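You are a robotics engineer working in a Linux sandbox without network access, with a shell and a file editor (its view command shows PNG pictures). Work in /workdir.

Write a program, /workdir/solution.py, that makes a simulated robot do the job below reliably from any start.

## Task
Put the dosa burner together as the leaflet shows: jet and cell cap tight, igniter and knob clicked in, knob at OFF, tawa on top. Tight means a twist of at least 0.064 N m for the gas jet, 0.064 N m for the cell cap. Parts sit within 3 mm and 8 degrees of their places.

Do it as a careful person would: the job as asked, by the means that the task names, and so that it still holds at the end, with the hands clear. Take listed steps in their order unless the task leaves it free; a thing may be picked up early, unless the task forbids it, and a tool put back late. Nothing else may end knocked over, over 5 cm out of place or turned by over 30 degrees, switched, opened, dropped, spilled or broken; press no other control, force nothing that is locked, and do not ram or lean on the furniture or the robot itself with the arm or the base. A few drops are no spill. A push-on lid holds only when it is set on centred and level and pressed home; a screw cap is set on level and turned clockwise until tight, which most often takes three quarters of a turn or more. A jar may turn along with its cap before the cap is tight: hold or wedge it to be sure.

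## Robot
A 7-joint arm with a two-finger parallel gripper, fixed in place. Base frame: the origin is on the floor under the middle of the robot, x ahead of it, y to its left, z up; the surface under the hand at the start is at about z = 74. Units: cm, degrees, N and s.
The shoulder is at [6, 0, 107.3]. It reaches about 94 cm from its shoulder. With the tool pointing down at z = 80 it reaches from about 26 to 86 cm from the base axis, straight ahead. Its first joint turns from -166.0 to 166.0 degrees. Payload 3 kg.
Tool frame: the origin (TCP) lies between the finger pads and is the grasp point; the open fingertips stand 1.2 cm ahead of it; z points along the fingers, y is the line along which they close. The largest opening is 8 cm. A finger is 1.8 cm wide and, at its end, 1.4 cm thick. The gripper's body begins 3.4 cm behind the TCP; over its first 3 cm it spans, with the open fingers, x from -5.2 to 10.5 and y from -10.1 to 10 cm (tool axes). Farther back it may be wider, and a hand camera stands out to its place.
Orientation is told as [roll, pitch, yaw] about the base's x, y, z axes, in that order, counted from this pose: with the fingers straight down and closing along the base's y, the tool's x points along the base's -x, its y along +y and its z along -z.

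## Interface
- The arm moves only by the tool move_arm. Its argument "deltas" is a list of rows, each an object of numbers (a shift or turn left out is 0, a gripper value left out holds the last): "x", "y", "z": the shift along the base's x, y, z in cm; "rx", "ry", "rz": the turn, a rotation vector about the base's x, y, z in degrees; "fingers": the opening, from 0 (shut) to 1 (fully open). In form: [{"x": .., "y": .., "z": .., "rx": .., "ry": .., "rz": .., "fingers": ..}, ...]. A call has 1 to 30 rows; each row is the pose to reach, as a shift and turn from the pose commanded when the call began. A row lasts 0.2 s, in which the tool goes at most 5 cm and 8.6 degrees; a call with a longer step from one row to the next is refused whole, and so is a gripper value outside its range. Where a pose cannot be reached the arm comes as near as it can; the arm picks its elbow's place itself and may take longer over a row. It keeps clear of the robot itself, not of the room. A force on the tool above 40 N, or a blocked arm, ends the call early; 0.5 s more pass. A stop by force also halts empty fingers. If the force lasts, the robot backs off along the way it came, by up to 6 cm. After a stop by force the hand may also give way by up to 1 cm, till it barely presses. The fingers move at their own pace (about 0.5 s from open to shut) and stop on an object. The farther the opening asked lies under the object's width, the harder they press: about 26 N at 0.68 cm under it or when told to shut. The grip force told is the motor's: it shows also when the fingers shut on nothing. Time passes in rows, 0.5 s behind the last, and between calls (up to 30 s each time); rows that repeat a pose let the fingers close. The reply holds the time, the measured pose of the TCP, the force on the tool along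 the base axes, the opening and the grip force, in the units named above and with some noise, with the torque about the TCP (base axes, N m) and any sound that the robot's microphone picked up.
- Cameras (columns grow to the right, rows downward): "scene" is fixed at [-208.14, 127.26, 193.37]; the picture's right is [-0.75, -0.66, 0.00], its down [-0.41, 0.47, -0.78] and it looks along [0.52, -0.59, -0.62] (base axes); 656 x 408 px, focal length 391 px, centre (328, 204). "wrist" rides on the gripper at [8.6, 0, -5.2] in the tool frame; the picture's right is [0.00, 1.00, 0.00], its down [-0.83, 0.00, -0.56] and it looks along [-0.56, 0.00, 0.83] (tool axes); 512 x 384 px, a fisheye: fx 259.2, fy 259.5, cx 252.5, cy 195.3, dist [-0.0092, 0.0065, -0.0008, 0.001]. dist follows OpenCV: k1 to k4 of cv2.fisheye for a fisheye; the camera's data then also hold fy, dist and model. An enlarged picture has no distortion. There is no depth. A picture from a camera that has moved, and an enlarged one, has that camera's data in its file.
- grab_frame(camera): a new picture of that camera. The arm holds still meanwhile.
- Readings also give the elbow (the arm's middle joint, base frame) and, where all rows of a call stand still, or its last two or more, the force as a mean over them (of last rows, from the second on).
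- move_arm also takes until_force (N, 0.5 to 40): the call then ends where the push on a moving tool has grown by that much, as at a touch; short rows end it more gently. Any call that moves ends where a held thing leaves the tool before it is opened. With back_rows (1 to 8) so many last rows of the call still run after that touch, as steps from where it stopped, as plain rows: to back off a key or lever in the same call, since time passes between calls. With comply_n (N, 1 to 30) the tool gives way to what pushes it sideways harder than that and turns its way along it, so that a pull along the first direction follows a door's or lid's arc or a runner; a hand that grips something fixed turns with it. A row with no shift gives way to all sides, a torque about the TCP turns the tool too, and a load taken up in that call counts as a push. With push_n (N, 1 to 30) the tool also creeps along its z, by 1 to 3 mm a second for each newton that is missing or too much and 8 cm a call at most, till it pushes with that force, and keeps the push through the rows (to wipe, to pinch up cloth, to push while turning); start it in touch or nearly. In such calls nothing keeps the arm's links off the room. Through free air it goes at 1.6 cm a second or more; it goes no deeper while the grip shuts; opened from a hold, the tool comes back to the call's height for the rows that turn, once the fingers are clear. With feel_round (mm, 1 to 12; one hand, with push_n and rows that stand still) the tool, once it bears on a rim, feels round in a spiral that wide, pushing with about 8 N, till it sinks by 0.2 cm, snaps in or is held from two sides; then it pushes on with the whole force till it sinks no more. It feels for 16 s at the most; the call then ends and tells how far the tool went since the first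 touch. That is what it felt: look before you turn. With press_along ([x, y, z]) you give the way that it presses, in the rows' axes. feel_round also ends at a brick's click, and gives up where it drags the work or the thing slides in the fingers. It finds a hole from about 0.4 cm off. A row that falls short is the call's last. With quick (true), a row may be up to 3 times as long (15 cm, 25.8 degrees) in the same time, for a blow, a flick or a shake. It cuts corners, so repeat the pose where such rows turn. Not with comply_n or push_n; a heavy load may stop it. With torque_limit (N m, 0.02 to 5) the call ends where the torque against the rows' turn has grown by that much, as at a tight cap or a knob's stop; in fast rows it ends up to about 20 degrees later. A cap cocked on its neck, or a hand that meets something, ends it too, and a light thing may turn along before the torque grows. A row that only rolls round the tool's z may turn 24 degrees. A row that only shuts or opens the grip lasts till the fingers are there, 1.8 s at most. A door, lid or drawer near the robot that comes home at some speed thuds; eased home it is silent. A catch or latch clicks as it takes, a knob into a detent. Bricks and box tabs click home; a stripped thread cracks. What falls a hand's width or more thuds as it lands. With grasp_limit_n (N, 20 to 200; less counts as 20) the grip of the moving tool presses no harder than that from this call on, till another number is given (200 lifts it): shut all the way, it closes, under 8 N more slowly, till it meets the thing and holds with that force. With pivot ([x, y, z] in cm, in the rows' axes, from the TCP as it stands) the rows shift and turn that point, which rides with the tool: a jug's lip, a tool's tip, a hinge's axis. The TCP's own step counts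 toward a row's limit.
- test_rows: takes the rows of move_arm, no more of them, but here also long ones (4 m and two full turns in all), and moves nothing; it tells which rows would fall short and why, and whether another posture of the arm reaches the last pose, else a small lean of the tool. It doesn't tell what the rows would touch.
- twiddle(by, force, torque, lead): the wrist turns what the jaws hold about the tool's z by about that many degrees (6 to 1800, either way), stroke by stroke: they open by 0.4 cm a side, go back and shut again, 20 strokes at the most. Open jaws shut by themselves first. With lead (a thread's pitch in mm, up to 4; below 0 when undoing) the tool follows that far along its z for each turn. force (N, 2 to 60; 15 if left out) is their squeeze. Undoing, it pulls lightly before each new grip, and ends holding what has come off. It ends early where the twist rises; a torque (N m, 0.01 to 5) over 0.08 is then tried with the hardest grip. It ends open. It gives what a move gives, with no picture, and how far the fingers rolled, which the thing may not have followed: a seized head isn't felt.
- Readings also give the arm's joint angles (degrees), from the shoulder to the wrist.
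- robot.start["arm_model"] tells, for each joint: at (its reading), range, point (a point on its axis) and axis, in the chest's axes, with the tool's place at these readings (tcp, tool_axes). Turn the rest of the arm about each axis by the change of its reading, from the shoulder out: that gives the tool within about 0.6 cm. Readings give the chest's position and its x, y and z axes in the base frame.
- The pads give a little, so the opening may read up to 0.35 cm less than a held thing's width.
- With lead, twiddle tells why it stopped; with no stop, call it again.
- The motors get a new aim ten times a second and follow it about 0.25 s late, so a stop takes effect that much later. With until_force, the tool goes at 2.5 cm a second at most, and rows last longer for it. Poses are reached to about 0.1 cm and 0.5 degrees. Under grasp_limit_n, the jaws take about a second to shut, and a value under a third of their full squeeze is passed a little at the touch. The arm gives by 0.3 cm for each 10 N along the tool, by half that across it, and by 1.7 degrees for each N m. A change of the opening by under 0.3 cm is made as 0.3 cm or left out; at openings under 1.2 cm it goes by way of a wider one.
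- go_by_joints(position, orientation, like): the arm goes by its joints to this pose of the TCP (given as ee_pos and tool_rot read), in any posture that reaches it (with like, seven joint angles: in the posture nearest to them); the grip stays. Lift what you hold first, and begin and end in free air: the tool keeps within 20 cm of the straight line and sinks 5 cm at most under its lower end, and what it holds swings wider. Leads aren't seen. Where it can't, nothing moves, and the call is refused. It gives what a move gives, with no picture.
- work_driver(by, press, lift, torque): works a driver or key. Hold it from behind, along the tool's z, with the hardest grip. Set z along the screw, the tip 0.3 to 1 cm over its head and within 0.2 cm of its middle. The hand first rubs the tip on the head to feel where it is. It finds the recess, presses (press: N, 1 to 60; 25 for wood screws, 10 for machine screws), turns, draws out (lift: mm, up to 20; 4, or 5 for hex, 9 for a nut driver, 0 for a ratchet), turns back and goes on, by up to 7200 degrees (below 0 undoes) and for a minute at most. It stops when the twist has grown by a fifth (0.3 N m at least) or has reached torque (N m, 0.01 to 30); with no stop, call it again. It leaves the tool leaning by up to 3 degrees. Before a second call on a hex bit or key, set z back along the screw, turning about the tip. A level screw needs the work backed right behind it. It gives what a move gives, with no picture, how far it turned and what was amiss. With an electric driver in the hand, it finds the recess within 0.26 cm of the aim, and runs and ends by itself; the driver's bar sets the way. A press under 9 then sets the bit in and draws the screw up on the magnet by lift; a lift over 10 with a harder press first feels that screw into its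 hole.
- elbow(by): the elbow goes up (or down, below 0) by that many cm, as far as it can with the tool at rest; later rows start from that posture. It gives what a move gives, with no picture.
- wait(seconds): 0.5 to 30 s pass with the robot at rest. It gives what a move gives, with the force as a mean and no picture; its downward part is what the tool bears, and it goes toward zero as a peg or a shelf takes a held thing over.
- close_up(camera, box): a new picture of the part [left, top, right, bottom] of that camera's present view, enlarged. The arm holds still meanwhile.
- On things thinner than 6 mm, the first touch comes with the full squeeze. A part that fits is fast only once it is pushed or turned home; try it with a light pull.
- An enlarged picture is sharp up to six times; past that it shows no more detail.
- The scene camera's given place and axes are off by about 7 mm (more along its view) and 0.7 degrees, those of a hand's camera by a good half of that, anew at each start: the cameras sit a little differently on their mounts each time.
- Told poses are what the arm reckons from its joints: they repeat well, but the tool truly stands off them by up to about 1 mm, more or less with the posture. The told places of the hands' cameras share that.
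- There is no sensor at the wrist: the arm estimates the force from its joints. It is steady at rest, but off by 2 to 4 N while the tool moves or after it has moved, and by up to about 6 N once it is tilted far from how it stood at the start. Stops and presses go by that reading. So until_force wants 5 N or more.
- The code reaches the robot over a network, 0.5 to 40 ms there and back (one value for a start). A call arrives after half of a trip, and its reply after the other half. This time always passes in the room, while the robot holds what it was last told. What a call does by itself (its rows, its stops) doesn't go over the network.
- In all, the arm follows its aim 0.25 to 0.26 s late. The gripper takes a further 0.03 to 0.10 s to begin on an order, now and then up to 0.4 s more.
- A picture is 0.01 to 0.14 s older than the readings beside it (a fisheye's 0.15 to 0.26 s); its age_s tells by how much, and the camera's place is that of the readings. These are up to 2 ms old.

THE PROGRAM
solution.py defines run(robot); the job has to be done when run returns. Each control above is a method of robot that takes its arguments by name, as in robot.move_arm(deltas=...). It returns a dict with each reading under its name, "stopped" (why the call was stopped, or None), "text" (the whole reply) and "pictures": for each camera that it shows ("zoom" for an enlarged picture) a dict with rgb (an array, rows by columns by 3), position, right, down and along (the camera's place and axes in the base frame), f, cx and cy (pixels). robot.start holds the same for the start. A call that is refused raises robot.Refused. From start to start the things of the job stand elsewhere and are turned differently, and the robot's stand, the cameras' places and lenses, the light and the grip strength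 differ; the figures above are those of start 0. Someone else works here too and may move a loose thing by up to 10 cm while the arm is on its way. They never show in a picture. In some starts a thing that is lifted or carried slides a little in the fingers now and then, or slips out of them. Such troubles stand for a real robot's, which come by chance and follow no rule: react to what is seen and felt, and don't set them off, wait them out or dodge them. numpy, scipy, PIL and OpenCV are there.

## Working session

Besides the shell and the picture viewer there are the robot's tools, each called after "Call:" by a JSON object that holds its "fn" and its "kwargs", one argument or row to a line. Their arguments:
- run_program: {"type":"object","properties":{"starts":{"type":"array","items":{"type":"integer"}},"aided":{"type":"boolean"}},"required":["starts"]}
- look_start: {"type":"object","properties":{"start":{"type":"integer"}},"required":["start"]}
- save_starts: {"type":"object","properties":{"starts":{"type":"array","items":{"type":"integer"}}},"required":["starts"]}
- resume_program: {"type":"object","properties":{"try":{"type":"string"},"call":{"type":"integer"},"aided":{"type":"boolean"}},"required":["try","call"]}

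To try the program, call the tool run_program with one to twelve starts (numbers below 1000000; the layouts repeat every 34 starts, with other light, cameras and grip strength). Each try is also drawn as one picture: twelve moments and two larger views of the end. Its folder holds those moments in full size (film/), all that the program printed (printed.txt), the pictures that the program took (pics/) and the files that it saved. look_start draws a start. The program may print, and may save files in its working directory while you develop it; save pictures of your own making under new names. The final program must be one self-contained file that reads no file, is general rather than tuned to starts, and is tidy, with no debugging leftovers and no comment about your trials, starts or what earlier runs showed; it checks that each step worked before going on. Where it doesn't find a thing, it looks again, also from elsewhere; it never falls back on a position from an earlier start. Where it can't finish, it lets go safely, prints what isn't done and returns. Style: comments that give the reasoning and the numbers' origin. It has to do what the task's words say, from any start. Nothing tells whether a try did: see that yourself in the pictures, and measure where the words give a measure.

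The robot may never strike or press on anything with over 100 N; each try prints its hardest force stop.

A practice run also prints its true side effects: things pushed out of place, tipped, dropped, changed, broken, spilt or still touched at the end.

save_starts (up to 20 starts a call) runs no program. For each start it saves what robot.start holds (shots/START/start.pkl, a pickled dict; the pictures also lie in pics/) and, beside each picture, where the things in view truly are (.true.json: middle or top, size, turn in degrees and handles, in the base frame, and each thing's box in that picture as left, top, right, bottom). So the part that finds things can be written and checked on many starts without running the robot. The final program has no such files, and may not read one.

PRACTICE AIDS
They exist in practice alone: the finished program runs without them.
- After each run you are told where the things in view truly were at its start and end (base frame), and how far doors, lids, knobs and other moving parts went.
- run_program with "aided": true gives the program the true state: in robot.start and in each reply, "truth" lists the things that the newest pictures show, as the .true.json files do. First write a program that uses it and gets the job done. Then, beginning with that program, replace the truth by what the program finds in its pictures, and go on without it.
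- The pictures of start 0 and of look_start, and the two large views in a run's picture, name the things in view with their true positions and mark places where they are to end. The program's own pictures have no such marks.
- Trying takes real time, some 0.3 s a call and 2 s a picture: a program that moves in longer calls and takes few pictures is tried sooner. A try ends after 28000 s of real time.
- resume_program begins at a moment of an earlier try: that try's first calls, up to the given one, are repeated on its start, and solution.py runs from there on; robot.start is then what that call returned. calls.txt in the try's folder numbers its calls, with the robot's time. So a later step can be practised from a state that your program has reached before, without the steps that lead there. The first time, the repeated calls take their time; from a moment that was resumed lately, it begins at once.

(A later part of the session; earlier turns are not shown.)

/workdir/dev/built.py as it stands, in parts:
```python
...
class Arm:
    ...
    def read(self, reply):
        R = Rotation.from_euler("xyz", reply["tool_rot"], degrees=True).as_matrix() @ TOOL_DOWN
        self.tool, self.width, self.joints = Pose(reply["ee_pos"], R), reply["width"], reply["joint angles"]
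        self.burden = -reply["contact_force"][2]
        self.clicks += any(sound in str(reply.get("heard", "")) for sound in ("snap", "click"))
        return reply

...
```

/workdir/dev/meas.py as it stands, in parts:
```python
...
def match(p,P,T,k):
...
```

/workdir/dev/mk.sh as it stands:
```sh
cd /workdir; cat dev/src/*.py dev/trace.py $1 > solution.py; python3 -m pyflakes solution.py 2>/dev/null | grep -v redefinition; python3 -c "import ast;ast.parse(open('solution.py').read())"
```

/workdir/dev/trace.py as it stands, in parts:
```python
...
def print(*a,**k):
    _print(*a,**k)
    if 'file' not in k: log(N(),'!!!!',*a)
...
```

View /workdir/dev/m.png

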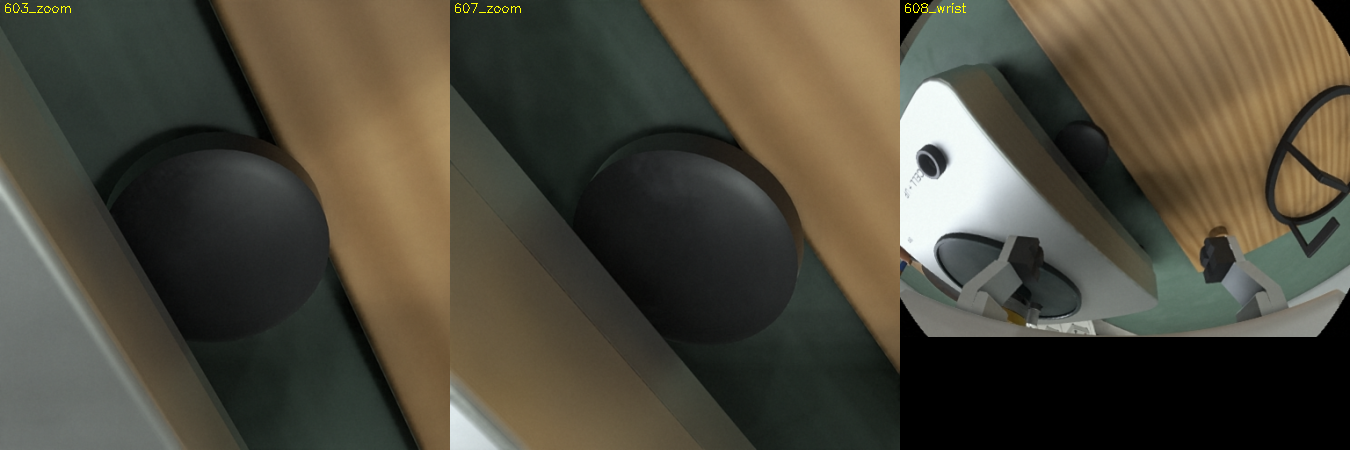

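```bash
cd /workdir; md5sum solution.py; sed -n 98,112p runs/054_start148/trace.txt | cut -c1-420; cat dev/trace.py; cat dev/lib.py
```

```text
3051539f277a4d4d88333181f51cf14d  solution.py
      grasp 4.2 ROUGH askew [0. 0. 0.] twist 87 lean 30 open 5.6 cost 3.8 room 0.89 sunk 0.00 SPOT cpu 0
482 look2 top [-0.01 -0.01  0.02] m 0.51
498   lower True [ -0.01 -12.22   0.31] tilt 7.7 yaw -75.1 twist -16 lean 30
509 exam top [ -0.08 -12.42   0.01] tilt 0.7 yaw 44.8 m 0.64 w 6.5 T [ -0.  -12.4  -0. ] 0 6 twist 3 cpu 1 
      grasp 4.1 (0, 0) askew [0. 0. 0.] twist 2 lean 0 open 5.5 cost 0.0 room 1.46 sunk 0.00 seat cpu 0
512 look2 top [-0.01 -0.    0.  ] m 0.60
523 inhand top  [-0.04  0.01 -0.09] [-0.05  0.57  0.  ] m 0.47 w 4.1
527   lower True [0.03 0.04 3.72] tilt 0.2 yaw 44.8 twist -1 lean 1
      528 move_arm {} [54.96, 32.78, 86.63] [-2.9, -1.3, 2.7]  stopped in row 1: the force on the tool passed its limit at 40 N (the readings are from af
      530 move_arm {} [54.96, 32.75, 87.41] [-3.3, -1.4, 0.1]  stopped in row 2: the held thing left the tool; the commanded pose is now the measured one
530 !!!! top: the arm stopped on its way: stopped in row 2: the held thing left the tool; the commanded pose is now the measured one
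539 exam top [-0.05 -0.01  3.58] tilt 0.2 yaw 44.8 m 0.76 w 7.9 T [-0.  -0.   3.5] 0 6 twist 3 cpu 2 SEATED
539 ===== top True t=764
546 exam cell [41.02 -6.84 -6.17] tilt 0.2 yaw 44.8 m 0.63 w 6.9 T [41.1 -6.8 -6.2] 0 5 twist 2 cpu 1 
      holder cell [41.03 -6.84 -6.25]


# ---- DEV ONLY
import pickle, os, time, traceback
np.set_printoptions(suppress=True,precision=2,linewidth=220)
_F=open('trace.txt','w'); _N=[0]; _T={}; _J=[None]
def log(*a): print(*a,file=_F,flush=True)
def brief(r): return ' | '.join(l for l in r['text'].split('\n') if not l.startswith(('chest','elbow','joints allow','joint angles','finger_force','moment')))
class Logged:
    def __init__(s,r): s.r=r; s.start=r.start; s.Refused=r.Refused; s.f=open('log.txt','w'); s.n=0; s.t=0
    def __getattr__(s,name):
        def f(**k):
            r=getattr(s.r,name)(**k); s.n+=1; s.t=r.get('time',s.t)
            for t in r.get('truth',[]) if name in('grab_frame','close_up') else []: _T[t['name'].split()[-1]]=(s.n,t)
            d=k.get('deltas'); a={a:b for a,b in k.items() if a!='deltas'}
            last=d and {a:round(b,2) for a,b in d[-1].items() if abs(b)>.004 or a=='fingers'}
            line=(s.n,name,len(d) if d else '',last or '',a or '','=>',brief(r)[:600] if name not in('grab_frame','close_up') else '',r.get('joint angles',''))
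            print(*line,file=s.f,flush=True)
            if name=='twiddle': log('     ',s.n,'twiddle',r.get('fingers rolled'),r['ee_pos'][2],r['stopped'],r.get('heard',''))
            elif name=='go_by_joints': log('     ',s.n,name,_J[0].arm.joints,'->',r['joint angles'])
            elif name=='test_rows':
                if 'every row' not in r['text']: log('     ',s.n,name,last,r['text'][:110].replace('\n',' '))
            elif 'push_n' in k or r.get('heard') or (r.get('stopped') and 'until_force' not in k): log('     ',s.n,name,a,r.get('ee_pos'),r.get('contact_force'),r.get('heard',''),(r.get('stopped') or '')[:90])
            return r
        return f
def rel(pose):
    q=_J[0].bench.body.inv()@pose; return f'{q.p} tilt {q.tilt:.1f} yaw {q.yaw if not 45<q.tilt<135 else foot_bearing(q):.1f}'
def tru(name):
    n,t=_T.get(name,(0,None))
    if not t or n<_J[0].arm.robot.n-1: return ''
    B=_J[0].bench.body; c=np.array(t['centre'],float)
    if name=='tawa': c=c-turn('z',t['yaw'])@(6.6,0,0)
    return f"T {B.inv()(np.r_[c[:2],t['foot_top_z'][0]]).round(1)} {t['tilt']} {wrap(t['yaw']-B.yaw):.0f}"
def keep(views,tag,name,pose,others=(),extra=()):
    n=_J[0].arm.robot.n; view=views[0]; sc=(420 if not view.fisheye else 512)/view.rgb.shape[1]
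    im=cv2.resize(view.rgb[...,::-1],None,fx=sc,fy=sc,interpolation=cv2.INTER_AREA); im=(255*(im/255.)**.8).astype(np.uint8)
    for shape,P,o,c in ([(SHAPES[name],pose,others,(0,255,0))] if pose else [])+list(extra):
        for u,v in (view.project(P(seen_edges(view,shape,P,o)[0]))+.5)*sc-.5: cv2.circle(im,(int(round(u)),int(round(v))),1,c,-1)
    cv2.imwrite(f'd{n:03d}_{tag}_{name}.jpg',im)
    J=_J[0]; b=J.bench; pk=lambda P:(P.p,P.R)
    vs=[dict(pic=dict(v.data,rgb=cv2.imencode('.jpg',v.rgb,[1,95])[1]),tool=pk(v.tool),width=v.width) for v in views]
    pickle.dump(dict(views=vs,mount=J.arm.mount,tint=J.arm.tint,pose=pose and pk(pose),body=pk(b.body),truth={k:t for k,(m,t) in _T.items()},boards=[(pk(p),h) for p,h in b.boards],name=name,
        loose={k:pk(v) for k,v in b.loose.items()},fitted={k:pk(v) for k,v in b.fitted.items()},holders={k:pk(v) for k,v in b.holders.items()},held=J.load and pk(J.load.pose)),open(f'd{n:03d}_{tag}_{name}.pkl','wb'))
def after(owner,fname):
    def deco(g):
        f=getattr(owner,fname) if owner else globals()[fname]
        def w(*a,**k):
            t=time.process_time(); r=f(*a,**k); _C[0]=time.process_time()-t; g(r,*a,**k); return r
        setattr(owner,fname,w) if owner else globals().__setitem__(fname,w)
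        return g
    return deco
def N(): return _J[0].arm.robot.n
_V=[]; _C=[0]
@after(Arm,'close_up')
def _(r,*a,**k): _V[:]=_V[-2:]+[r]
@after(Bench,'calibrate')
@after(Bench,'confirm_body')
def _(r,s,b): log(N(),'body',r,s.body and (s.body.p,round(s.body.yaw,1)),s.arm.mount,s.arm.tint)
@after(Bench,'survey')
def _(r,s): log(N(),'survey',*[f'{k}{s.body.inv()(v.p).round(0)[:2]}' for k,v in s.loose.items()],'MISSING',set(SEATS)-set(s.loose)-set(s.fitted),'boards',*[f'{s.body.inv()(p.p)[:2]} {wrap(p.yaw-s.body.yaw):.1f}' for p,h in s.boards],f'cpu {_C[0]:.0f}')
@after(Bench,'fit_near')
def _(fit,s,name,views,guess,seated):
    P=fit.pose; log(N(),'exam',name,rel(P),f'm {fit.merit:.2f} w {fit.weight:.1f}',tru(name),f'twist {twist_of(views[0].tool):.0f}',f'cpu {_C[0]:.0f}','SEATED' if seated else '')
    keep(views,'exam',name,P,s.things(name,P.p),[(HOLDERS[k],h,(),(0,255,255)) for k,h in s.holders.items()])
@after(Bench,'lose')
def _(r,s,name,spot): log(N(),'LOST',name,s.body.inv()(spot))
_review=Bench.review
def _rv(s,view,but):
    old=dict(s.loose); _review(s,view,but)
    m=support(view,s.landmarks()+SHEET,s.body,s.neighbours())
    if m[1]>60 and m[0]<.25: log(f'      widebody {m[0]:.2f} n {m[1]}')
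    for k,v in s.loose.items():
        if v is not old[k]: log(N(),'  MOVED',k,rel(old[k]),'->',rel(v),tru(k)); keep([view],'moved',k,v)
Bench.review=_rv
_nh=Bench.note_holder
def _n(s,name,view):
    had=name in s.holders; _nh(s,name,view)
    if name in s.holders and not had: log('      holder',name,s.body.inv()(s.holders[name].p))
Bench.note_holder=_n
_refit=Bench.follow_body
def _rf(s,views,others):
    B=s.body; _refit(s,views,others); m=support(views[0],s.landmarks(),s.body,others)
    if s.doubtful or m[0]<.4 or np.linalg.norm(B.p-s.body.p)>.12: log('      body','DOUBT' if s.doubtful else '',B.inv()(s.body.p)[:2],f'{m[0]:.2f} n {m[1]}')
Bench.follow_body=_rf
@after(Job,'clear_away')
def _(r,s,name,bl): log(N(),'CLEARED',name,rel(s.bench.loose[name]))
@after(Planner,'plan')
def _(r,s,name,pose,due):
    if r[2]: return log('      blocker',r[2],f'cpu {_C[0]:.0f}')
    g=r[0]; t=g.tool(pose); log(f'      grasp {g.width:.1f} {g.kind[1:3] or "ROUGH"} askew {to_rotvec(g.askew.R).round(0)} twist {twist_of(t):.0f} lean {lean_of(t):.0f} open {g.opening:.1f} cost {g.cost:.1f} room {room_for(t,g.opening,s.bench.obstacles(pose.p,name)):.2f} sunk {s.bench.sunk(t,g.opening):.2f}','seat' if r[1] else 'SPOT',f'cpu {_C[0]:.0f}')
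@after(None,'refined')
def _(pose,views,name,p0,spread,reach,o=()):
    if len(views)==3: log(N(),'look2',name,p0.inv()(pose.p),f'm {judged(views[2:],name,pose,o).merit:.2f}'); keep(views[2:],'look2',name,pose,o)
@after(Bench,'overview')
def _(v,s,*a): keep([v],'over','all',None)
@after(Bench,'spots')
def _(r,s,view,name,fallen=False):
    if fallen: log(N(),'spots',name,*[f'{m:.2f}{s.body.inv()(p.p).round(1)}{p.tilt:.0f}' for m,p in r[:4]],tru(name),f'cpu {_C[0]:.0f}')
@after(None,'in_hand')
def _(r,view,name,held):
    P=r or held; log(N(),'inhand',name,'' if r else 'NO',P(held.inv().p),to_rotvec(P.R@held.R.T),f'm {judged([view],name,view.tool@P).merit:.2f} w {view.width}')
    b=_J[0].bench; keep([view],'in',name,view.tool@P,(),[(b.landmarks(),b.body,[(SHAPES[name],view.tool@P)],(255,255,0))])
_lower=Arm.lower
def _lo(s,*a):
    r=_lower(s,*a); L=_J[0].load
    if L or r: log(N(),'  lower',r,rel(s.tool@L.pose) if L else f'tips {s.tool((0,0,TIP))[2]-SHEET_Z:.2f}',f'twist {twist_of(s.tool):.0f} lean {lean_of(s.tool):.0f}')
    return r
Arm.lower=_lo
@after(Job,'advance')
def _(r,s,name):
    if r: log(N(),'=====',name,r,f't={s.arm.robot.t:.0f}')
@after(Job,'reopen')
def _(r,s): log(N(),'REOPEN',s.open_steps())
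_print=print
def print(*a,**k):
    _print(*a,**k)
    if 'file' not in k: log(N(),'!!!!',*a)
_init=Job.__init__
def _in(s,r): _J[0]=s; _init(s,r)
Job.__init__=_in
_run=run
def run(robot):
    t=time.time()
    try: _run(Logged(robot))
    except Exception: log(traceback.format_exc()); raise
    log('real',time.time()-t,'cpu',time.process_time())
import glob,pickle,sys,types
_src=''.join(open(f).read() for f in sorted(glob.glob('/workdir/dev/src/*.py')))
import os
if not os.path.exists('/workdir/dev/built.py') or open('/workdir/dev/built.py').read()!=_src:
    with open(f'/workdir/dev/built{os.getpid()}.tmp','w') as _f: _f.write(_src)
    os.replace(f'/workdir/dev/built{os.getpid()}.tmp','/workdir/dev/built.py')
from built import *
np.set_printoptions(suppress=True,linewidth=170,precision=3)
def ld(f): return pickle.load(open(f,'rb'))
def overlay(view,items,sc=2,gamma=.75):
    im=cv2.resize(view.rgb[...,::-1],None,fx=sc,fy=sc,interpolation=cv2.INTER_CUBIC)
    im=(255*(im/255.)**gamma).astype(np.uint8)
    for it in items:
        shape,pose=it[:2]
        P,_=seen_edges(view,shape,pose,it[2] if len(it)>2 else ())
        for u,v in (view.project(pose(P))+.5)*sc-.5: cv2.circle(im,(int(round(u)),int(round(v))),1,(0,255,0),-1)
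    return im
def sheet(ims,cols,size,out='/workdir/dev/m.png',labels=None):
    L=[]
    for k,i in enumerate(ims):
        i=cv2.resize(i,(size,int(size*i.shape[0]/i.shape[1])),interpolation=cv2.INTER_AREA)
        if labels: cv2.putText(i,str(labels[k]),(3,13),0,.45,(0,255,255),1)
        L.append(i)
    h=max(i.shape[0] for i in L); L=[np.pad(i,((0,h-i.shape[0]),(0,0),(0,0))) for i in L]
    while len(L)%cols: L.append(np.zeros_like(L[0]))
    cv2.imwrite(out,np.vstack([np.hstack(L[i:i+cols]) for i in range(0,len(L),cols)]))
def true_pose(t):
    n=t['name'].split()[-1]; z=t['foot_top_z'][0]
    P=level((*t['centre'][:2],z),t['yaw'])
    if n=='tawa': P=P@Pose((-6.6,0,0))
    if n=='body': P=level(P((0,1.42,SHEET_Z-z)),t['yaw'])
    if n=='igniter' and t['tilt']>45: P=level(t['centre'],t['yaw'])@Pose((0,0,0),turn('y',-90))@Pose((0,0,-1.7))
    return P
def ldview(f,mount=np.zeros(6)):
    p=ld(f); return View(p['pic'],p.get('mount',mount),Pose(*p['tool']),p['width'])
class FakeArm: pass
def ldd(f):
    """a debug pickle -> views, bench, dict"""
    d=ld(f); vs=[View(dict(v['pic'],rgb=cv2.imdecode(v['pic']['rgb'],1)),d['mount'],Pose(*v['tool']),v['width'],d['tint']) for v in d.get('views',[d])]
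    a=FakeArm(); a.tool=vs[0].tool; a.mount=d['mount']; a.tint=d['tint']; a.manages=lambda t:True; b=Bench(a); b.body=Pose(*d['body']); b.doubtful=False
    for k in ('loose','fitted','holders'): setattr(b,k,{n:Pose(*x) for n,x in d[k].items()})
    b.boards=[(Pose(*p),h) for p,h in d['boards']] if 'boards' in d else [(b.body@Pose((x,-2,0)),h) for x,h in BOARDS]
    d['pose']=d['pose'] and Pose(*d['pose']); d['held']=d['held'] and Pose(*d['held'])
    return vs,b,d
def rel(b,pose):
    q=b.body.inv()@pose; return f'{q.p.round(2)} tilt {q.tilt:.1f} yaw {q.yaw if not 45<q.tilt<135 else foot_bearing(q):.1f}'
```

```bash
cd /workdir && cat dev/src/25_parts.py
```

```text
# ---------------------------------------------------------------- the burner and its parts

# Sizes in cm, measured on enlarged side and top views. Each part has its origin in the middle
# of its foot and z up. The body's origin is on its top sheet under the burner's axis, with
# y towards the igniter's socket.
TABLE_Z, BOARD_Z, SHEET_Z = 74.0, 75.0, 81.25
SOCKET_XY, TUBE_XY, STEM_XY = (0.0, 4.25), (-7.2, -12.33), (7.2, -12.33)
MARKS = np.array([(*xy, 0) for xy in (SOCKET_XY, TUBE_XY, STEM_XY)])
SHEET_X, SHEET_FRONT, SHEET_BACK, CORNER = 12.0, -16.0, 10.95, 2.5       # the last is a radius

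BOSS = [Lathe([(0, 0), (2.45, 0), (2.45, 0.4), (2.3, 0.56), (1.2, 0.56), (1.2, 1.39), (1.05, 1.56),
               (0.3, 1.56), (0.3, 2.1), (0.2, 2.24), (0, 2.24)])]
SOCKET = [Placed(Lathe([(0, 0), (0.69, 0), (0.69, 0.95), (0.39, 1.0), (0.33, 0.92), (0.33, 0.05), (0, 0.05)],
                       plain=(5,)), Pose((*SOCKET_XY, 0)))]
TUBE = [Placed(Lathe([(0.75, 0), (1.05, 0), (1.05, 0.65), (0.81, 0.69), (0.75, 0.58)], plain=(0,)),
               Pose((*TUBE_XY, 0)))]
STEM = [Placed(Lathe([(0, 0), (0.8, 0), (0.8, 0.13), (0.3, 0.17), (0.3, 0.86), (0.2, 0.98), (0, 0.98)]),
               Pose((*STEM_XY, 0)))]
CASE = [Block((-SHEET_X, SHEET_FRONT, TABLE_Z - SHEET_Z), (SHEET_X, SHEET_BACK, -0.15), plain=True)]
SHEET = [Line([(x, SHEET_FRONT + CORNER, -0.1), (x, SHEET_BACK - CORNER, -0.1)]) for x in (-SHEET_X, SHEET_X)] + \
        [Line([(CORNER - SHEET_X, y, -0.1), (SHEET_X - CORNER, y, -0.1)]) for y in (SHEET_FRONT, SHEET_BACK)]
HANDLE = Pose((14.2, 0, 2.1), turn("y", 81.5))

SHAPES = {
    "jet": [Lathe([(0, 0.9), (0.33, 0.9), (0.38, 0), (0.68, 0), (0.765, 0.08), (0.76, 1.25), (0.63, 1.25),
                   (0.35, 1.49), (0, 1.56)], plain=(1, 3, 7))],
    "pan": [Lathe([(2.5, 0), (7.8, 0), (7.8, 0.6), (7.43, 0.57), (7.4, 0.3), (2.87, 0.3), (2.85, 1.33), (2.5, 1.31)]),
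            loop(dots(0.83, 0.3, 24) + (*SOCKET_XY, 0))],
    "igniter": [Lathe([(0, 0), (0.21, 0), (0.29, 0.1), (0.29, 0.9), (0.6, 0.9), (0.6, 2.65), (0.45, 2.8), (0.11, 2.8),
                       (0.11, 3.4), (0, 3.4)])],
    "cup": [Lathe([(1.26, 0), (2.0, 0.08), (2.0, 1.5), (2.9, 1.5), (2.9, 2.6), (2.23, 2.56), (2.2, 1.9),
                   (1.27, 1.86)])],
    "ring": [Lathe([(1.48, 0.05), (2.0, 0), (2.15, 0.78), (2.95, 0.78), (2.95, 1.68), (1.53, 1.69)])],
    "top": [Lathe([(0, 0), (1.45, 0), (1.45, 0.6), (2.1, 0.6), (2.1, 1.3), (1.2, 1.5), (0, 1.6)], plain=(5,))],
    "cell": [Lathe([(0, 0), (0.7, 0), (0.7, 3.6), (0.7, 4.85), (0.26, 4.9), (0.26, 5.0), (0, 5.0)], plain=(4,))],
    "cap": [Lathe([(0, 1.5), (1.1, 1.5), (1.12, 0), (1.42, 0.03), (1.41, 1.74), (1.355, 1.78), (0, 1.78)], plain=(1,))],
    "knob": [Lathe([(0, 0), (1.78, 0), (1.79, 0.85), (1.68, 0.9), (0, 0.9)]),
             Block((-0.56, -1.66, 1.0), (0.56, 1.66, 2.42)),
             Placed(rectangle(0.1, 0.56), Pose((0, 0.91, 2.51)))],
    "stand": [Lathe([(8.1, 0), (8.8, 0), (8.8, 0.7), (8.1, 0.7)])] +
             [Placed(Block(low, high), level((0, 0, 0), yaw)) for yaw in (45, 135, 225, 315)
              for low, high in (((3.65, -0.3, 4.7), (8.8, 0.3, 5.95)), ((8.1, -0.33, 0.7), (8.8, 0.33, 4.7)))],
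    "tawa": [Lathe([(0, 0), (6, 0), (11.5, 0.85), (0, 0.85)], plain=(1,)),
             Placed(Lathe([(0, 0), (1.05, 0), (1.22, 1.2), (1.25, 9.3), (0.8, 10.7), (0, 10.7)], plain=(2, 3)), HANDLE),
             Block((11.5, -1.1, 1.0), (14.2, 1.1, 1.5), plain=True)],
}

SKINS = {name: skin_of(shape) for name, shape in SHAPES.items()}
BODY = BOSS + SOCKET + TUBE + STEM
# The parts are laid out on a board to either side of the body: about which x, and its half sizes.
BOARDS = ((30, (12.5, 19.5)), (-30, (14.3, 18.4)))
LEAFLET_Y = 25.0        # it stands behind the body and the right board
# The wooden holders that are fixed to the boards for the two long parts.
HOLDERS = {"igniter": [Lathe([(0.33, 0), (1.0, 0), (1.0, 1.2), (0.33, 1.2)], plain=(0,))],
           "cell": [Lathe([(0.75, 0), (1.25, 0), (1.25, 1.2), (0.75, 1.2)], plain=(0,))]}


# A colour is log(red / green), log(blue / green) and log brightness against mid grey, then the
# spread of the first two and of the last. They are measured with the steel sheet taken as neutral.
# The brightness lies between that in the open and that in the hand's shade, which is 0.4 less.
BRASS, RED, BLUE = (0.21, -0.67, -0.15, 0.12, 0.5), (0.8, -0.03, -0.35, 0.22, 0.7), (-0.12, 0.4, -0.6, 0.2, 0.5)
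WHITE, ZINC, DARK = (0.02, -0.02, 0.45, 0.1, 0.45), (0.02, -0.02, -0.05, 0.06, 0.4), (0, 0.03, -0.6, 0.05, 0.55)
ENAMEL, IRON, BLACK = (-0.05, 0.02, -0.45, 0.05, 0.5), (0.06, 0, -0.5, 0.05, 0.4), (0.03, -0.01, -0.8, 0.09, 0.4)
TEAK, STEEL, MARK = (0.36, -0.22, -0.1, 0.08, 0.5), (0, 0, 0.25, 0.08, 0.35), (0, 0, 0.2, 0.12, 0.6)
THIN_BLACK = (0.05, -0.04, -0.7, 0.11, 0.45)        # from afar a thin bar takes on some of the wood's colour
WOOD, GLOSSY_WOOD, CLOTH = (0.21, -0.25, 0, 0.08, 0.6), (0.16, -0.16, 0, 0.05, 0.6), (-0.13, -0.07, 0, 0.06, 0.6)

# Points inside each part, which from any side show its colour.
PAINT = {
    "jet": [(BRASS, dots(0.4, 0.7))],
    "pan": [(ENAMEL, np.r_[dots(3.4, 0.2), dots(6.5, 0.2)])],
    "igniter": [(WHITE, np.r_[dots(0.2, 1.4, 4), dots(0.2, 2.3, 4)])],
    "cup": [(ZINC, np.r_[dots(2.55, 2.2), dots(1.65, 1.2)])],
    "ring": [(BRASS, dots(2.2, 1.3))],
    "top": [(DARK, np.r_[dots(0.5, 1.0), dots(1.6, 1.0)])],
    "cell": [(BLUE, np.r_[dots(0.3, 0.7, 4), dots(0.3, 1.3, 4)])],
    "cap": [(RED, dots(0.9, 1.0))],
    "knob": [(BLACK, np.r_[dots(1.3, 0.5), [(0, y, z) for y in (-1.2, -0.5, 0.1) for z in (1.5, 2.1)]]),
             (MARK, np.array([(0, 0.7, 2.5), (0, 1.2, 2.5)]))],
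    "stand": [(THIN_BLACK, np.r_[dots(8.45, 0.35, 24), dots(6, 5.4, 8)[1::2], dots(4.5, 5.4, 8)[1::2]])],
    "tawa": [(IRON, np.r_[dots(5, 0.6), dots(10, 0.8)]), (TEAK, HANDLE([(0, 0, z) for z in (2, 4, 6, 8)])),
             (IRON, np.array([(12.2, 0, 1.3), (12.8, 0, 1.3), (13.4, 0, 1.3)]))],
}
# From above each part is a patch of its first colour: inner radius, outer radius, height.
PATCH = {"jet": (0, 0.7, 0.7), "pan": (3, 7.5, 0.3), "igniter": (0, 0.6, 0.8), "cup": (1.5, 2.8, 2.2),
         "ring": (1.7, 2.8, 1.3), "top": (0, 2.0, 1.0), "cell": (0, 0.6, 1.6), "cap": (0, 1.3, 1.2),
         "knob": (0, 1.7, 1.0), "stand": (8.1, 8.8, 0.35), "tawa": (0, 11, 0.8)}
# Parts that are not round: after how many degrees they look the same, and a fine enough search step.
PERIOD = {"pan": (360, 5), "knob": (360, 12), "stand": (90, 2.5), "tawa": (360, 3)}
LONG = ("igniter", "cell")          # they stand only in a holder
WIDE = ("pan", "stand", "tawa")     # too wide to tumble over in a short fall


class Seat(NamedTuple):
    """Where a part belongs, in the body's frame. Heights are those of its foot above the sheet."""
    xy: tuple
    home: float         # when it is fully home
    entry: float        # when it first meets what takes it
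    let_go: float       # when it is in far enough to be let go
    yaw: float = 0.0


# In the leaflet's order. The heights come from the sizes above and from touching down on each seat.
# The knob's mark is its y, and OFF is printed on the body's y side of the stem. The leaflet's view
# from above has the tawa's handle 39 degrees off the body's x.
SEATS = {"jet": Seat((0, 0), 1.56, 2.24, 1.88), "pan": Seat((0, 0), 0, 1.0, 0.05),
         "igniter": Seat(SOCKET_XY, 0.05, 1.0, 0.4), "cup": Seat((0, 0), 0.55, 1.56, 0.6),
         "ring": Seat((0, 0), 2.45, 3.15, 2.5), "top": Seat((0, 0), 3.55, 4.15, 3.75),
         "cell": Seat(TUBE_XY, -3.65, 0.7, -2.4), "cap": Seat(TUBE_XY, 0, 0.7, 0.45),
         "knob": Seat(STEM_XY, 0.17, 1.0, 0.3), "stand": Seat((0, 0), 0, 0.6, 0.05),
         "tawa": Seat((0, 0), 5.95, 5.95, 6.0, -39)}
PITCH_MM = {"jet": 1.0, "cap": 1.5}     # the screwed parts and how far they sink in a turn
CLICKED = {"igniter": (2.8, 0.6), "knob": (2.45, 0.0)}     # height of the face to press, finger opening for it

# How each upright part is held: the fingertips' height above its foot, and the opening when shut on it.
# The heights leave the fingers just clear of what is round the seat.
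HOLDS = {"jet": (0.25, 1.5), "pan": (0.45, 5.67), "igniter": (1.3, 1.08), "cup": (1.4, 5.74), "ring": (0.65, 5.81),
         "top": (0.5, 4.09), "cell": (3.4, 1.33), "cap": (0.4, 2.73), "knob": (1.35, 1.15), "stand": (3.85, 0.59),
         "tawa": (0.15, 2.2)}
KNOB_BASE = (0.12, 3.55)        # a knob that has fallen over is taken by its round base, not by its bar
# With the hand at 45 degrees to a slim part, the pads touch it well above their lowest corner.
SIDE_TIPS = {"jet": 0.12, "igniter": 1.0, "cell": 2.45}


def middle_of(name):
    """The point of a part's axis halfway up its turned solid."""
    return UP * SHAPES[name][0].outline[:, 1].max() / 2


def radius_of(name):
    return SHAPES[name][0].outline[:, 0].max()


def waist_of(name):
    """The height of the middle of a part's widest band."""
    r, z = SHAPES[name][0].outline.T
    band = z[r > r.max() - 0.1]
    return (band.min() + band.max()) / 2


def skin(name, pose):
    return pose(SKINS[name])


def ground_under(name, pose):
    """The spot under a part's middle at the height of its lowest point."""
    return np.r_[pose(middle_of(name))[:2], skin(name, pose)[:, 2].min()]


def stood(name, pose, spot):
    """The part, turned as in the pose, resting on a spot."""
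    return pose.moved(spot - ground_under(name, pose))


def tipped(tilt, yaw):
    """Tipped so that the foot points along yaw."""
    return Pose(R=turn("z", yaw) @ turn("y", -tilt))


def foot_bearing(pose):
    return bearing(-pose.R[:, 2])
```

```bash
cd /workdir && cp solution.py dev/old/solution_055.py && bash dev/mk.sh && tail -3 solution.py
```

```text
    try: _run(Logged(robot))
    except Exception: log(traceback.format_exc()); raise
    log('real',time.time()-t,'cpu',time.process_time())
```

Call:
{"fn": "run_program", "kwargs": {
  "starts": [213,215,216,218,223],
  "aided": true
}}

```text
start 213: the program ran to its end; ended at 892 s after 556 calls; force stops 1, the hardest at 40 N; side effects: none; picture: runs/056_start213/film.png
truly, at the start (base frame, cm): steel burner body middle [50.0, 47.3, 78.7], turned -46.0 degrees; drip pan middle [18.5, 65.6, 75.7], turned -45.0 degrees; burner cup middle [39.5, 63.6, 76.3], turned -174.0 degrees; flame ring middle [32.1, 56.6, 75.8], turned -45.0 degrees; burner top middle [27.9, 48.4, 75.7], turned 120.0 degrees; round pan stand middle [32.7, 78.6, 78.0], turned -45.0 degrees; igniter cell middle [72.8, 17.5, 77.5], turned -47.0 degrees; black iron tawa middle [71.4, 29.2, 77.4], turned -137.0 degrees; gas jet middle [29.2, 61.4, 75.7], turned 125.0 degrees; spark igniter middle [49.3, 67.8, 75.6], turned -136.0 degrees; cell cap middle [56.1, 25.8, 75.9], turned -47.0 degrees; parts board middle [29.7, 68.6, 75.1], turned -45.0 degrees
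truly, at the end (base frame, cm): steel burner body middle [49.9, 47.3, 78.7], turned -46.0 degrees; drip pan middle [50.9, 48.3, 81.9], turned -46.0 degrees; round pan stand middle [51.0, 48.3, 84.2], turned -46.0 degrees; black iron tawa middle [51.5, 41.7, 89.6], turned -84.0 degrees; gas knob middle [47.1, 34.5, 82.7], turned -45.0 degrees; cell cap middle [37.0, 44.8, 82.1], turned -85.0 degrees
the burner is assembled

start 215: the program ran to its end; ended at 890 s after 538 calls; force stops 0; side effects: none; picture: runs/056_start215/film.png
truly, at the start (base frame, cm): steel burner body middle [47.2, 42.9, 78.7], turned -46.0 degrees; drip pan middle [14.3, 58.1, 75.7], turned -40.0 degrees; burner cup middle [34.6, 57.2, 76.3], turned -44.0 degrees; flame ring middle [28.6, 51.0, 75.8], turned -44.0 degrees; burner top middle [23.3, 45.0, 75.7], turned -44.0 degrees; round pan stand middle [28.7, 73.1, 78.0], turned -44.0 degrees; igniter cell middle [71.1, 14.8, 77.5], turned -45.0 degrees; black iron tawa middle [69.4, 26.5, 77.4], turned -135.0 degrees; gas jet middle [29.4, 59.0, 75.7], turned -44.0 degrees; gas knob middle [65.3, 10.0, 76.2], turned -45.0 degrees; cell cap middle [54.1, 22.6, 75.9], turned -45.0 degrees; parts board middle [26.0, 63.0, 75.1], turned -44.0 degrees
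truly, at the end (base frame, cm): steel burner body middle [47.2, 42.9, 78.7], turned -46.0 degrees; drip pan middle [48.2, 43.9, 81.9], turned -46.0 degrees; round pan stand middle [48.2, 43.9, 84.2], turned -46.0 degrees; black iron tawa middle [48.7, 37.3, 89.6], turned -85.0 degrees; gas knob middle [44.4, 30.1, 82.7], turned -46.0 degrees; cell cap middle [34.4, 40.5, 82.1], turned -84.0 degrees
ring: the arm stopped on its way: stopped in row 6: the held thing left the tool; the commanded pose is now the measured one
the burner is assembled

start 216: the program ran to its end; ended at 901 s after 579 calls; force stops 0; side effects: none; picture: runs/056_start216/film.png
truly, at the start (base frame, cm): steel burner body middle [54.0, 31.8, 78.7], turned -45.0 degrees; drip pan middle [20.6, 48.2, 75.7], turned -43.0 degrees; burner cup middle [40.3, 45.8, 76.3], turned -43.0 degrees; flame ring middle [34.4, 39.5, 75.8], turned -43.0 degrees; burner top middle [26.2, 34.0, 75.7], turned 161.0 degrees; round pan stand middle [36.3, 63.1, 78.0], turned 50.0 degrees; igniter cell middle [79.3, -0.9, 77.5], turned -40.0 degrees; black iron tawa middle [76.6, 10.6, 77.4], turned -130.0 degrees; gas jet middle [30.4, 44.0, 75.7], turned -143.0 degrees; spark igniter middle [46.5, 55.4, 75.6], turned 60.0 degrees; gas knob middle [73.9, -6.2, 76.2], turned -40.0 degrees; cell cap middle [61.7, 5.5, 75.9], turned -40.0 degrees
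truly, at the end (base frame, cm): steel burner body middle [53.9, 31.7, 78.7], turned -45.0 degrees; drip pan middle [54.9, 32.8, 81.9], turned -44.0 degrees; round pan stand middle [54.9, 32.8, 84.2], turned -45.0 degrees; black iron tawa middle [55.7, 26.1, 89.6], turned -84.0 degrees; gas knob middle [51.4, 18.9, 82.7], turned -45.0 degrees; cell cap middle [41.1, 29.1, 82.1], turned 16.0 degrees
jet: the arm stopped on its way: stopped in row 1: the held thing left the tool; the commanded pose is now the measured one
the burner is assembled

start 218: the program ran to its end; ended at 907 s after 570 calls; force stops 0; side effects: none; picture: runs/056_start218/film.png
truly, at the start (base frame, cm): steel burner body middle [50.9, 41.7, 78.7], turned -46.0 degrees; drip pan middle [14.8, 60.2, 75.7], turned -5.0 degrees; burner cup middle [38.1, 56.4, 76.3], turned -48.0 degrees; flame ring middle [31.7, 50.7, 75.8], turned -48.0 degrees; burner top middle [25.9, 45.2, 75.7], turned -48.0 degrees; round pan stand middle [30.8, 75.4, 78.0], turned -140.0 degrees; igniter cell middle [71.8, 8.6, 77.5], turned -48.0 degrees; black iron tawa middle [70.8, 20.4, 77.4], turned -138.0 degrees; spark igniter middle [41.4, 64.0, 75.6], turned -20.0 degrees; gas knob middle [65.8, 4.1, 76.2], turned -48.0 degrees; cell cap middle [55.3, 17.3, 75.9], turned -48.0 degrees
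truly, at the end (base frame, cm): steel burner body middle [50.9, 41.6, 78.7], turned -46.0 degrees; drip pan middle [51.8, 42.6, 81.9], turned -46.0 degrees; round pan stand middle [51.9, 42.6, 84.2], turned 134.0 degrees; black iron tawa middle [52.5, 36.0, 89.6], turned -85.0 degrees; gas knob middle [47.9, 28.9, 82.7], turned -50.0 degrees; cell cap middle [38.0, 39.3, 82.1], turned -67.0 degrees
jet: it is no longer where it was
the burner is assembled

start 223: the program ran to its end; ended at 881 s after 548 calls; force stops 0; side effects: none; picture: runs/056_start223/film.png
truly, at the start (base frame, cm): steel burner body middle [55.1, 45.7, 78.7], turned -44.0 degrees; drip pan middle [17.1, 65.1, 75.7], turned 29.0 degrees; burner cup middle [41.7, 59.1, 76.3], turned -45.0 degrees; flame ring middle [35.6, 53.0, 75.8], turned -45.0 degrees; burner top middle [26.7, 47.5, 75.7], turned -179.0 degrees; round pan stand middle [36.2, 75.1, 78.0], turned -45.0 degrees; igniter cell middle [76.4, 14.0, 77.5], turned -46.0 degrees; black iron tawa middle [74.9, 25.8, 77.4], turned -136.0 degrees; gas jet middle [36.6, 61.0, 75.7], turned -45.0 degrees; spark igniter middle [46.8, 68.9, 75.6], turned -12.0 degrees; gas knob middle [70.6, 9.3, 76.2], turned -46.0 degrees; cell cap middle [59.6, 22.0, 75.9], turned -46.0 degrees
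truly, at the end (base frame, cm): steel burner body middle [55.0, 45.7, 78.7], turned -44.0 degrees; drip pan middle [56.1, 46.7, 81.9], turned -45.0 degrees; burner cup middle [56.0, 46.7, 83.1], turned -112.0 degrees; round pan stand middle [55.9, 46.8, 84.2], turned -134.0 degrees; black iron tawa middle [56.8, 40.1, 89.6], turned -83.0 degrees; gas knob middle [52.6, 32.8, 82.7], turned -44.0 degrees; cell cap middle [42.3, 42.9, 82.1], turned -66.0 degrees
the burner is assembled
```

```bash
cd /workdir && grep -B3 -A2 "passed its limit" runs/056_start213/trace.txt | cut -c1-260; echo; n=$(grep "passed its limit" runs/056_start213/log.txt | cut -d' ' -f1 | head -1); awk -v n=$n '$1>=n-3 && $1<=n+2' runs/056_start213/log.txt | cut -c1-700; echo ALL; for f in runs/04[0-9]_*/trace.txt runs/05*/trace.txt; do grep -H -B1 "passed its limit" $f | cut -c6-200; done
```

```text
323 look2 top [-0.   -0.04  0.05] m 0.59
334 inhand top  [ 0.04 -0.02 -0.08] [ 0.06 -0.3  -0.12] m 0.45 w 4.1
338   lower True [-0.02  0.1   4.07] tilt 0.2 yaw 67.5 twist 2 lean 15
      339 move_arm {'push_n': 9, 'feel_round': 2, 'press_along': [0, 0, -1]} [50.85, 48.35, 86.78] [-0.7, -2.3, -1.0]  stopped in row 5: the force on the tool passed its limit at 40 N (the readings are from af
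351 exam top [-0.01 -0.04  3.61] tilt 0.3 yaw 67.5 m 0.76 w 7.9 T [-0.  -0.1  3.5] 0 -172 twist 2 cpu 2 SEATED
351 ===== top True t=537

336 wait   {'seconds': 0.5} => time: 523.7 | ee_pos: [50.87, 48.39, 87.76] | tool_rot: [0.0, -14.9, 49.1] | contact_force: [-0.7, -0.3, -1.0] | mean force: [-0.96, -0.33, -1.2] | width: 4.1 [43.3, 28.6, 3.7, 114.2, -3.0, 22.4, -0.1]
337 move_arm 3 {'x': 0.05, 'y': 0.01, 'z': -0.0, 'rx': -0.1, 'ry': 0.2, 'rz': -0.02}  => time: 524.8 | ee_pos: [50.95, 48.47, 87.76] | tool_rot: [0.0, -14.9, 49.1] | contact_force: [0.3, -1.3, -1.5] | mean force: [0.04, -1.35, -1.43] | width: 4.1 [43.4, 28.8, 3.7, 113.9, -3.0, 22.5, -0.1]
338 move_arm 9 {'z': -1.4} {'until_force': 6.0} => time: 526.7 | ee_pos: [50.97, 48.48, 87.17] | tool_rot: [0.0, -14.9, 49.1] | contact_force: [-0.5, -1.5, -0.5] | width: 4.09 | stopped in row 7: the force on the tool changed by as much as was asked; the commanded pose now lies on the row's line, as far along as the tool got [43.4, 29.5, 3.7, 113.8, -3.1, 21.9, 0.0]
339 move_arm 5  {'push_n': 9, 'feel_round': 2, 'press_along': [0, 0, -1]} => time: 528.1 | ee_pos: [50.85, 48.35, 86.78] | tool_rot: [0.0, -14.6, 49.1] | contact_force: [-0.7, -2.3, -1.0] | mean force: [-2.03, -3.3, 4.02] | width: 4.1 | the tool went since the first touch: [-0.11, -0.11, -0.39] | stops so far: 1, the hardest at 40 N | stopped in row 5: the force on the tool passed its limit at 40 N (the readings are from after the stop); the commanded pose is now the measured one [43.3, 29.8, 3.7, 113.9, -3.1, 21.8, 0.0]
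340 wait   {'seconds': 0.5} => time: 529.1 | ee_pos: [50.86, 48.35, 86.81] | tool_rot: [0.0, -14.7, 49.1] | contact_force: [-0.7, -2.7, -1.5] | mean force: [-0.92, -2.65, -1.39] | width: 4.1 | stops so far: 1, the hardest at 40 N [43.3, 29.8, 3.7, 113.9, -3.1, 21.7, 0.0]
341 move_arm 3 {'fingers': 0.62}  => time: 530.2 | ee_pos: [50.86, 48.35, 86.82] | tool_rot: [0.0, -14.7, 49.1] | contact_force: [-0.8, -3.0, -0.4] | mean force: [-0.79, -2.76, -0.72] | width: 5.0 | stops so far: 1, the hardest at 40 N [43.3, 29.8, 3.7, 113.9, -3.1, 21.7, 0.0]
ALL
042_start117/trace.txt-361   lower True [ -0.23 -10.96   2.88] tilt 90.2 yaw 100.2 twist 16 lean 45
042_start117/trace.txt:      362 move_arm {} [45.98, 34.3, 84.21] [-0.1, 1.0, 1.7]  stopped in row 2: the force on the tool passed its limit at 40 N (the readings are from af
043_start124/trace.txt-374 LOST igniter [ 47.06 -22.4   -6.67]
043_start124/trace.txt:      375 move_arm {} [76.87, -21.75, 84.5] [0.4, -0.1, -0.4]  stopped in row 6: the force on the tool passed its limit at 40 N (the readings are from af
043_start124/trace.txt:375 !!!! looking for the igniter: the arm stopped on its way: stopped in row 6: the force on the tool passed its limit at 40 N (the readings are from after the stop); the c
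054_start148/trace.txt-527   lower True [0.03 0.04 3.72] tilt 0.2 yaw 44.8 twist -1 lean 1
054_start148/trace.txt:      528 move_arm {} [54.96, 32.78, 86.63] [-2.9, -1.3, 2.7]  stopped in row 1: the force on the tool passed its limit at 40 N (the readings are from af
056_start213/trace.txt-338   lower True [-0.02  0.1   4.07] tilt 0.2 yaw 67.5 twist 2 lean 15
056_start213/trace.txt:      339 move_arm {'push_n': 9, 'feel_round': 2, 'press_along': [0, 0, -1]} [50.85, 48.35, 86.78] [-0.7, -2.3, -1.0]  stopped in row 5: the force on the tool passed its li
```

```bash
cd /workdir && python3 - <<'E'
import glob,re,numpy as np,collections
S=collections.defaultdict(list)
for f in sorted(glob.glob('runs/0[45]*/trace.txt')):
    L=open(f).read().split('\n')
    for i,l in enumerate(L):
        m=re.match(r'\d+ inhand (\w+) ',l)
        if m:
            for j in (1,2):
                k=re.match(r'(\d+)\s+lower (\w+) \[(.*?)\] tilt (\S+) .* lean (\S+)',L[i+j]) if i+j<len(L) else None
                if k:
                    p=list(map(float,k[3].split())); S[m[1]].append((p[2],np.hypot(p[0],p[1]) if m[1] in('jet','pan','cup','ring','top','stand') else 0,float(k[5]),'feel_round' in L[i+j+1],k[2]=='True')); break
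for n,v in S.items():
    v=np.array(v); print(n,len(v),'z',np.percentile(v[:,0],[0,10,25,50,75,90,100]).round(2),'lean>5:',(v[:,2]>5).sum(),'feel',int(v[:,3].sum()),'touched',int(v[:,4].sum()))
    if n in('top','ring','cup'):
        for sel,t in ((v[:,2]<5,'upright'),(v[:,2]>=5,'lean')):
            if sel.any(): print('   ',t,sel.sum(),np.percentile(v[sel,0],[0,10,25,50,75,90,100]).round(2),'feel',int(v[sel,3].sum()))
E
for s in 215 216 218 223; do echo $s; done; grep -c . runs/055_start215/calls.txt
```

```text
jet 58 z [1.79 1.83 1.84 1.88 2.11 2.14 2.17] lean>5: 0 feel 0 touched 58
pan 63 z [-0.11 -0.05 -0.04  0.    0.01  0.2   0.91] lean>5: 0 feel 4 touched 63
igniter 59 z [0.28 0.36 0.38 0.42 0.86 0.95 1.06] lean>5: 54 feel 22 touched 23
cup 58 z [0.25 0.52 0.53 0.55 0.58 0.59 1.42] lean>5: 6 feel 1 touched 57
    upright 52 [0.25 0.52 0.54 0.56 0.58 0.6  1.42] feel 1
    lean 6 [0.5  0.5  0.51 0.52 0.55 0.57 0.58] feel 0
ring 54 z [2.4  2.43 2.45 2.47 2.49 2.51 2.59] lean>5: 3 feel 0 touched 54
    upright 51 [2.4  2.43 2.45 2.47 2.49 2.52 2.59] feel 0
    lean 3 [2.44 2.45 2.46 2.47 2.48 2.49 2.49] feel 0
top 65 z [3.6  3.67 3.72 3.74 3.8  5.1  5.31] lean>5: 7 feel 10 touched 65
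    upright 58 [3.61 3.69 3.72 3.75 3.8  5.11 5.31] feel 9
    lean 7 [3.6  3.63 3.68 3.7  3.74 3.88 4.07] feel 1
cell 58 z [-2.49 -2.43 -2.42 -2.37  0.38  0.61  0.71] lean>5: 16 feel 18 touched 18
cap 80 z [0.   0.44 0.46 0.48 1.38 1.41 1.43] lean>5: 0 feel 0 touched 80
knob 53 z [0.28 0.37 0.8  0.88 0.94 0.97 1.18] lean>5: 0 feel 42 touched 53
stand 39 z [0.   0.03 0.05 0.06 0.07 0.09 0.12] lean>5: 1 feel 0 touched 39
215
216
218
223
520
```

```bash
cd /workdir && python3 - <<'E'
import glob,re
for d in ['054_start148']+[f'055_start{s}' for s in range(212,224) if s!=213]:
    C=[(int(a[0]),float(a[1]),a[3]) for a in map(str.split,open(f'runs/{d}/calls.txt')) if len(a)>3 and a[0].isdigit()]
    s=''.join({'move_arm':'m','wait':'w','close_up':'c','grab_frame':'g','twiddle':'t'}.get(c[2],'x') for c in C)
    out=[]
    for m in re.finditer(r'wcmwm{2,4}(wm)?wm(?=[mx])',s):
        e=m.end()-3   # the opening call
        out.append(f'{C[e][0]}:{C[e][1]-C[e-1][1]:.1f}'+('f%.1f'%(C[e-2][1]-C[e-3][1]) if m[1] else ''))
    print(d,*out)
E
sed -n 526,531p runs/054_start148/calls.txt; awk '$1>=527 && $1<=530' runs/054_start148/log.txt | cut -c1-420
```

```text
054_start148 109:0.9f0.9 150:1.4 310:1.4f3.4 364:1.3f6.9 423:1.3 530:0.6f0.6 856:1.1f6.6 966:1.4f4.0
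055_start212 127:0.9f0.9 168:1.1 214:1.1 266:1.3 302:1.4 338:1.3 376:1.3 451:1.4 506:1.3
055_start214 118:1.3 199:1.3 251:1.3 287:1.1 323:1.3 360:1.3 437:1.7f7.8 492:1.3
055_start215 118:1.1 156:1.8f17.3 207:1.3 245:1.3 281:1.3 319:1.3 419:1.4f3.7 475:1.3
055_start216 84:0.9f0.9 131:1.3 235:1.3 289:1.3 325:1.3 361:1.1 398:1.1 475:1.3f3.1 530:1.3
055_start217 151:1.1 200:1.3 256:1.1 292:1.3 330:1.1f4.3 367:1.3 444:1.4f2.6 500:1.3
055_start218 86:0.9f0.9 127:1.3 212:1.1f5.4 326:1.6 362:1.3 398:1.3 435:1.3 512:1.3f3.6 567:1.3
055_start219 83:0.9f0.9 126:1.3f13.1 240:1.3 297:1.3 365:1.3 401:1.3 439:1.1 514:1.1 570:1.3
055_start220 165:1.3 214:1.4 267:1.3 304:1.3 340:1.5 378:1.1 455:1.3f2.7 511:1.3
055_start221 152:1.3 202:1.3 254:1.3 295:1.1 331:1.1 369:1.4 444:1.3 500:1.3
055_start222 84:0.9f0.9 125:1.3 201:1.3 258:1.4 294:1.3 330:1.4 368:1.3 447:1.6f2.9 501:1.3
055_start223 84:0.9f1.0 125:1.3 210:1.3 266:1.3 325:1.3 361:1.3 399:1.3 486:1.1f3.1 541:1.3
526 753.9 s move_arm
527 756.3 s move_arm
528 756.9 s move_arm
529 757.9 s wait
530 758.5 s move_arm
531 759.5 s wait
527 move_arm 9 {'z': -1.4} {'until_force': 6.0} => time: 756.3 | ee_pos: [55.0, 32.75, 86.62] | tool_rot: [0.0, -0.8, 32.7] | contact_force: [-0.2, 0.3, 0.4] | width: 4.1 | stopped in row 9: the force on the tool changed by as much as was asked; the commanded pose now lies on the row's line, as far along as the tool got [28.7, 23.7, 5.1, 119.5, -3.6, 36.1, 3.5]
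528 move_arm 3 {'fingers': 0.62}  => time: 756.9 | ee_pos: [54.96, 32.78, 86.63] | tool_rot: [-0.1, -0.8, 32.7] | contact_force: [-2.9, -1.3, 2.7] | mean force: [-3.13, -2.17, 9.92] | width: 5.09 | stops so far: 1, the hardest at 40 N | stopped in row 1: the force on the tool passed its limit at 40 N (the readings are from after the stop); the commanded pose is now the measured one [28.7, 23.6, 5.1, 119.5, -3.6, 36.2
529 wait   {'seconds': 0.5} => time: 757.9 | ee_pos: [55.0, 32.75, 86.64] | tool_rot: [0.0, -0.8, 32.8] | contact_force: [-4.1, -1.1, 2.3] | mean force: [-3.85, -1.22, 2.6] | width: 4.13 | stops so far: 1, the hardest at 40 N [28.6, 23.7, 5.2, 119.5, -3.6, 36.2, 3.5]
530 move_arm 3 {'z': 2.43}  => time: 758.5 | ee_pos: [54.96, 32.75, 87.41] | tool_rot: [0.0, -0.8, 32.8] | contact_force: [-3.3, -1.4, 0.1] | width: 4.1 | stops so far: 1, the hardest at 40 N | stopped in row 2: the held thing left the tool; the commanded pose is now the measured one [28.6, 22.7, 5.2, 119.6, -3.5, 37.0, 3.4]
```

```bash
cd /workdir && cat > solution.py <<'E'
def run(robot):
    print([l for l in robot.start["text"].split("\n") if l.startswith(("time", "stop", "ee_pos", "width"))])
E
```

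```text
(no output)
```

Call:
{"fn": "resume_program", "kwargs": {
  "try": "055_start216",
  "call": 365,
  "aided": true
}}

```text
start 216: the program ran to its end; ended at 552 s after 0 calls; force stops 1, the hardest at 40 N; side effects: none; picture: runs/057_start216/film.png
truly, at the start (base frame, cm): steel burner body middle [54.0, 31.8, 78.7], turned -45.0 degrees; drip pan middle [20.6, 48.2, 75.7], turned -43.0 degrees; burner cup middle [40.3, 45.8, 76.3], turned -43.0 degrees; flame ring middle [34.4, 39.5, 75.8], turned -43.0 degrees; burner top middle [26.2, 34.0, 75.7], turned 161.0 degrees; round pan stand middle [36.3, 63.1, 78.0], turned 50.0 degrees; igniter cell middle [79.3, -0.9, 77.5], turned -40.0 degrees; black iron tawa middle [76.6, 10.6, 77.4], turned -130.0 degrees; gas jet middle [30.4, 44.0, 75.7], turned -143.0 degrees; spark igniter middle [46.5, 55.4, 75.6], turned 60.0 degrees; gas knob middle [73.9, -6.2, 76.2], turned -40.0 degrees; cell cap middle [61.7, 5.5, 75.9], turned -40.0 degrees
truly, at the end (base frame, cm): steel burner body middle [54.0, 31.8, 78.7], turned -45.0 degrees; drip pan middle [55.1, 32.9, 81.9], turned -44.0 degrees; burner cup middle [55.1, 32.8, 83.1], turned -126.0 degrees; flame ring middle [55.1, 32.9, 84.6], turned 9.0 degrees; burner top middle [55.1, 32.9, 85.5], turned 168.0 degrees; round pan stand middle [23.1, 55.6, 78.0], turned 35.0 degrees; igniter cell middle [79.3, -0.9, 77.5], turned -40.0 degrees; black iron tawa middle [76.6, 10.6, 77.4], turned -130.0 degrees; spark igniter middle [58.1, 35.9, 83.0], turned 34.0 degrees; gas knob middle [73.9, -6.2, 76.2], turned -40.0 degrees; cell cap middle [61.7, 5.5, 75.9], turned -40.0 degrees; parts board middle [76.3,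 10.2, 75.1], turned -40.0 degrees; parts board middle [31.7, 51.5, 75.1], turned -43.0 degrees; dosa burner leaflet middle [98.3, 35.5, 87.3], turned -41.0 degrees
['time: 551.8', 'ee_pos: [57.55, 30.72, 95.47]', 'width: 8.0', 'stops so far: 1, the hardest at 40 N']
```

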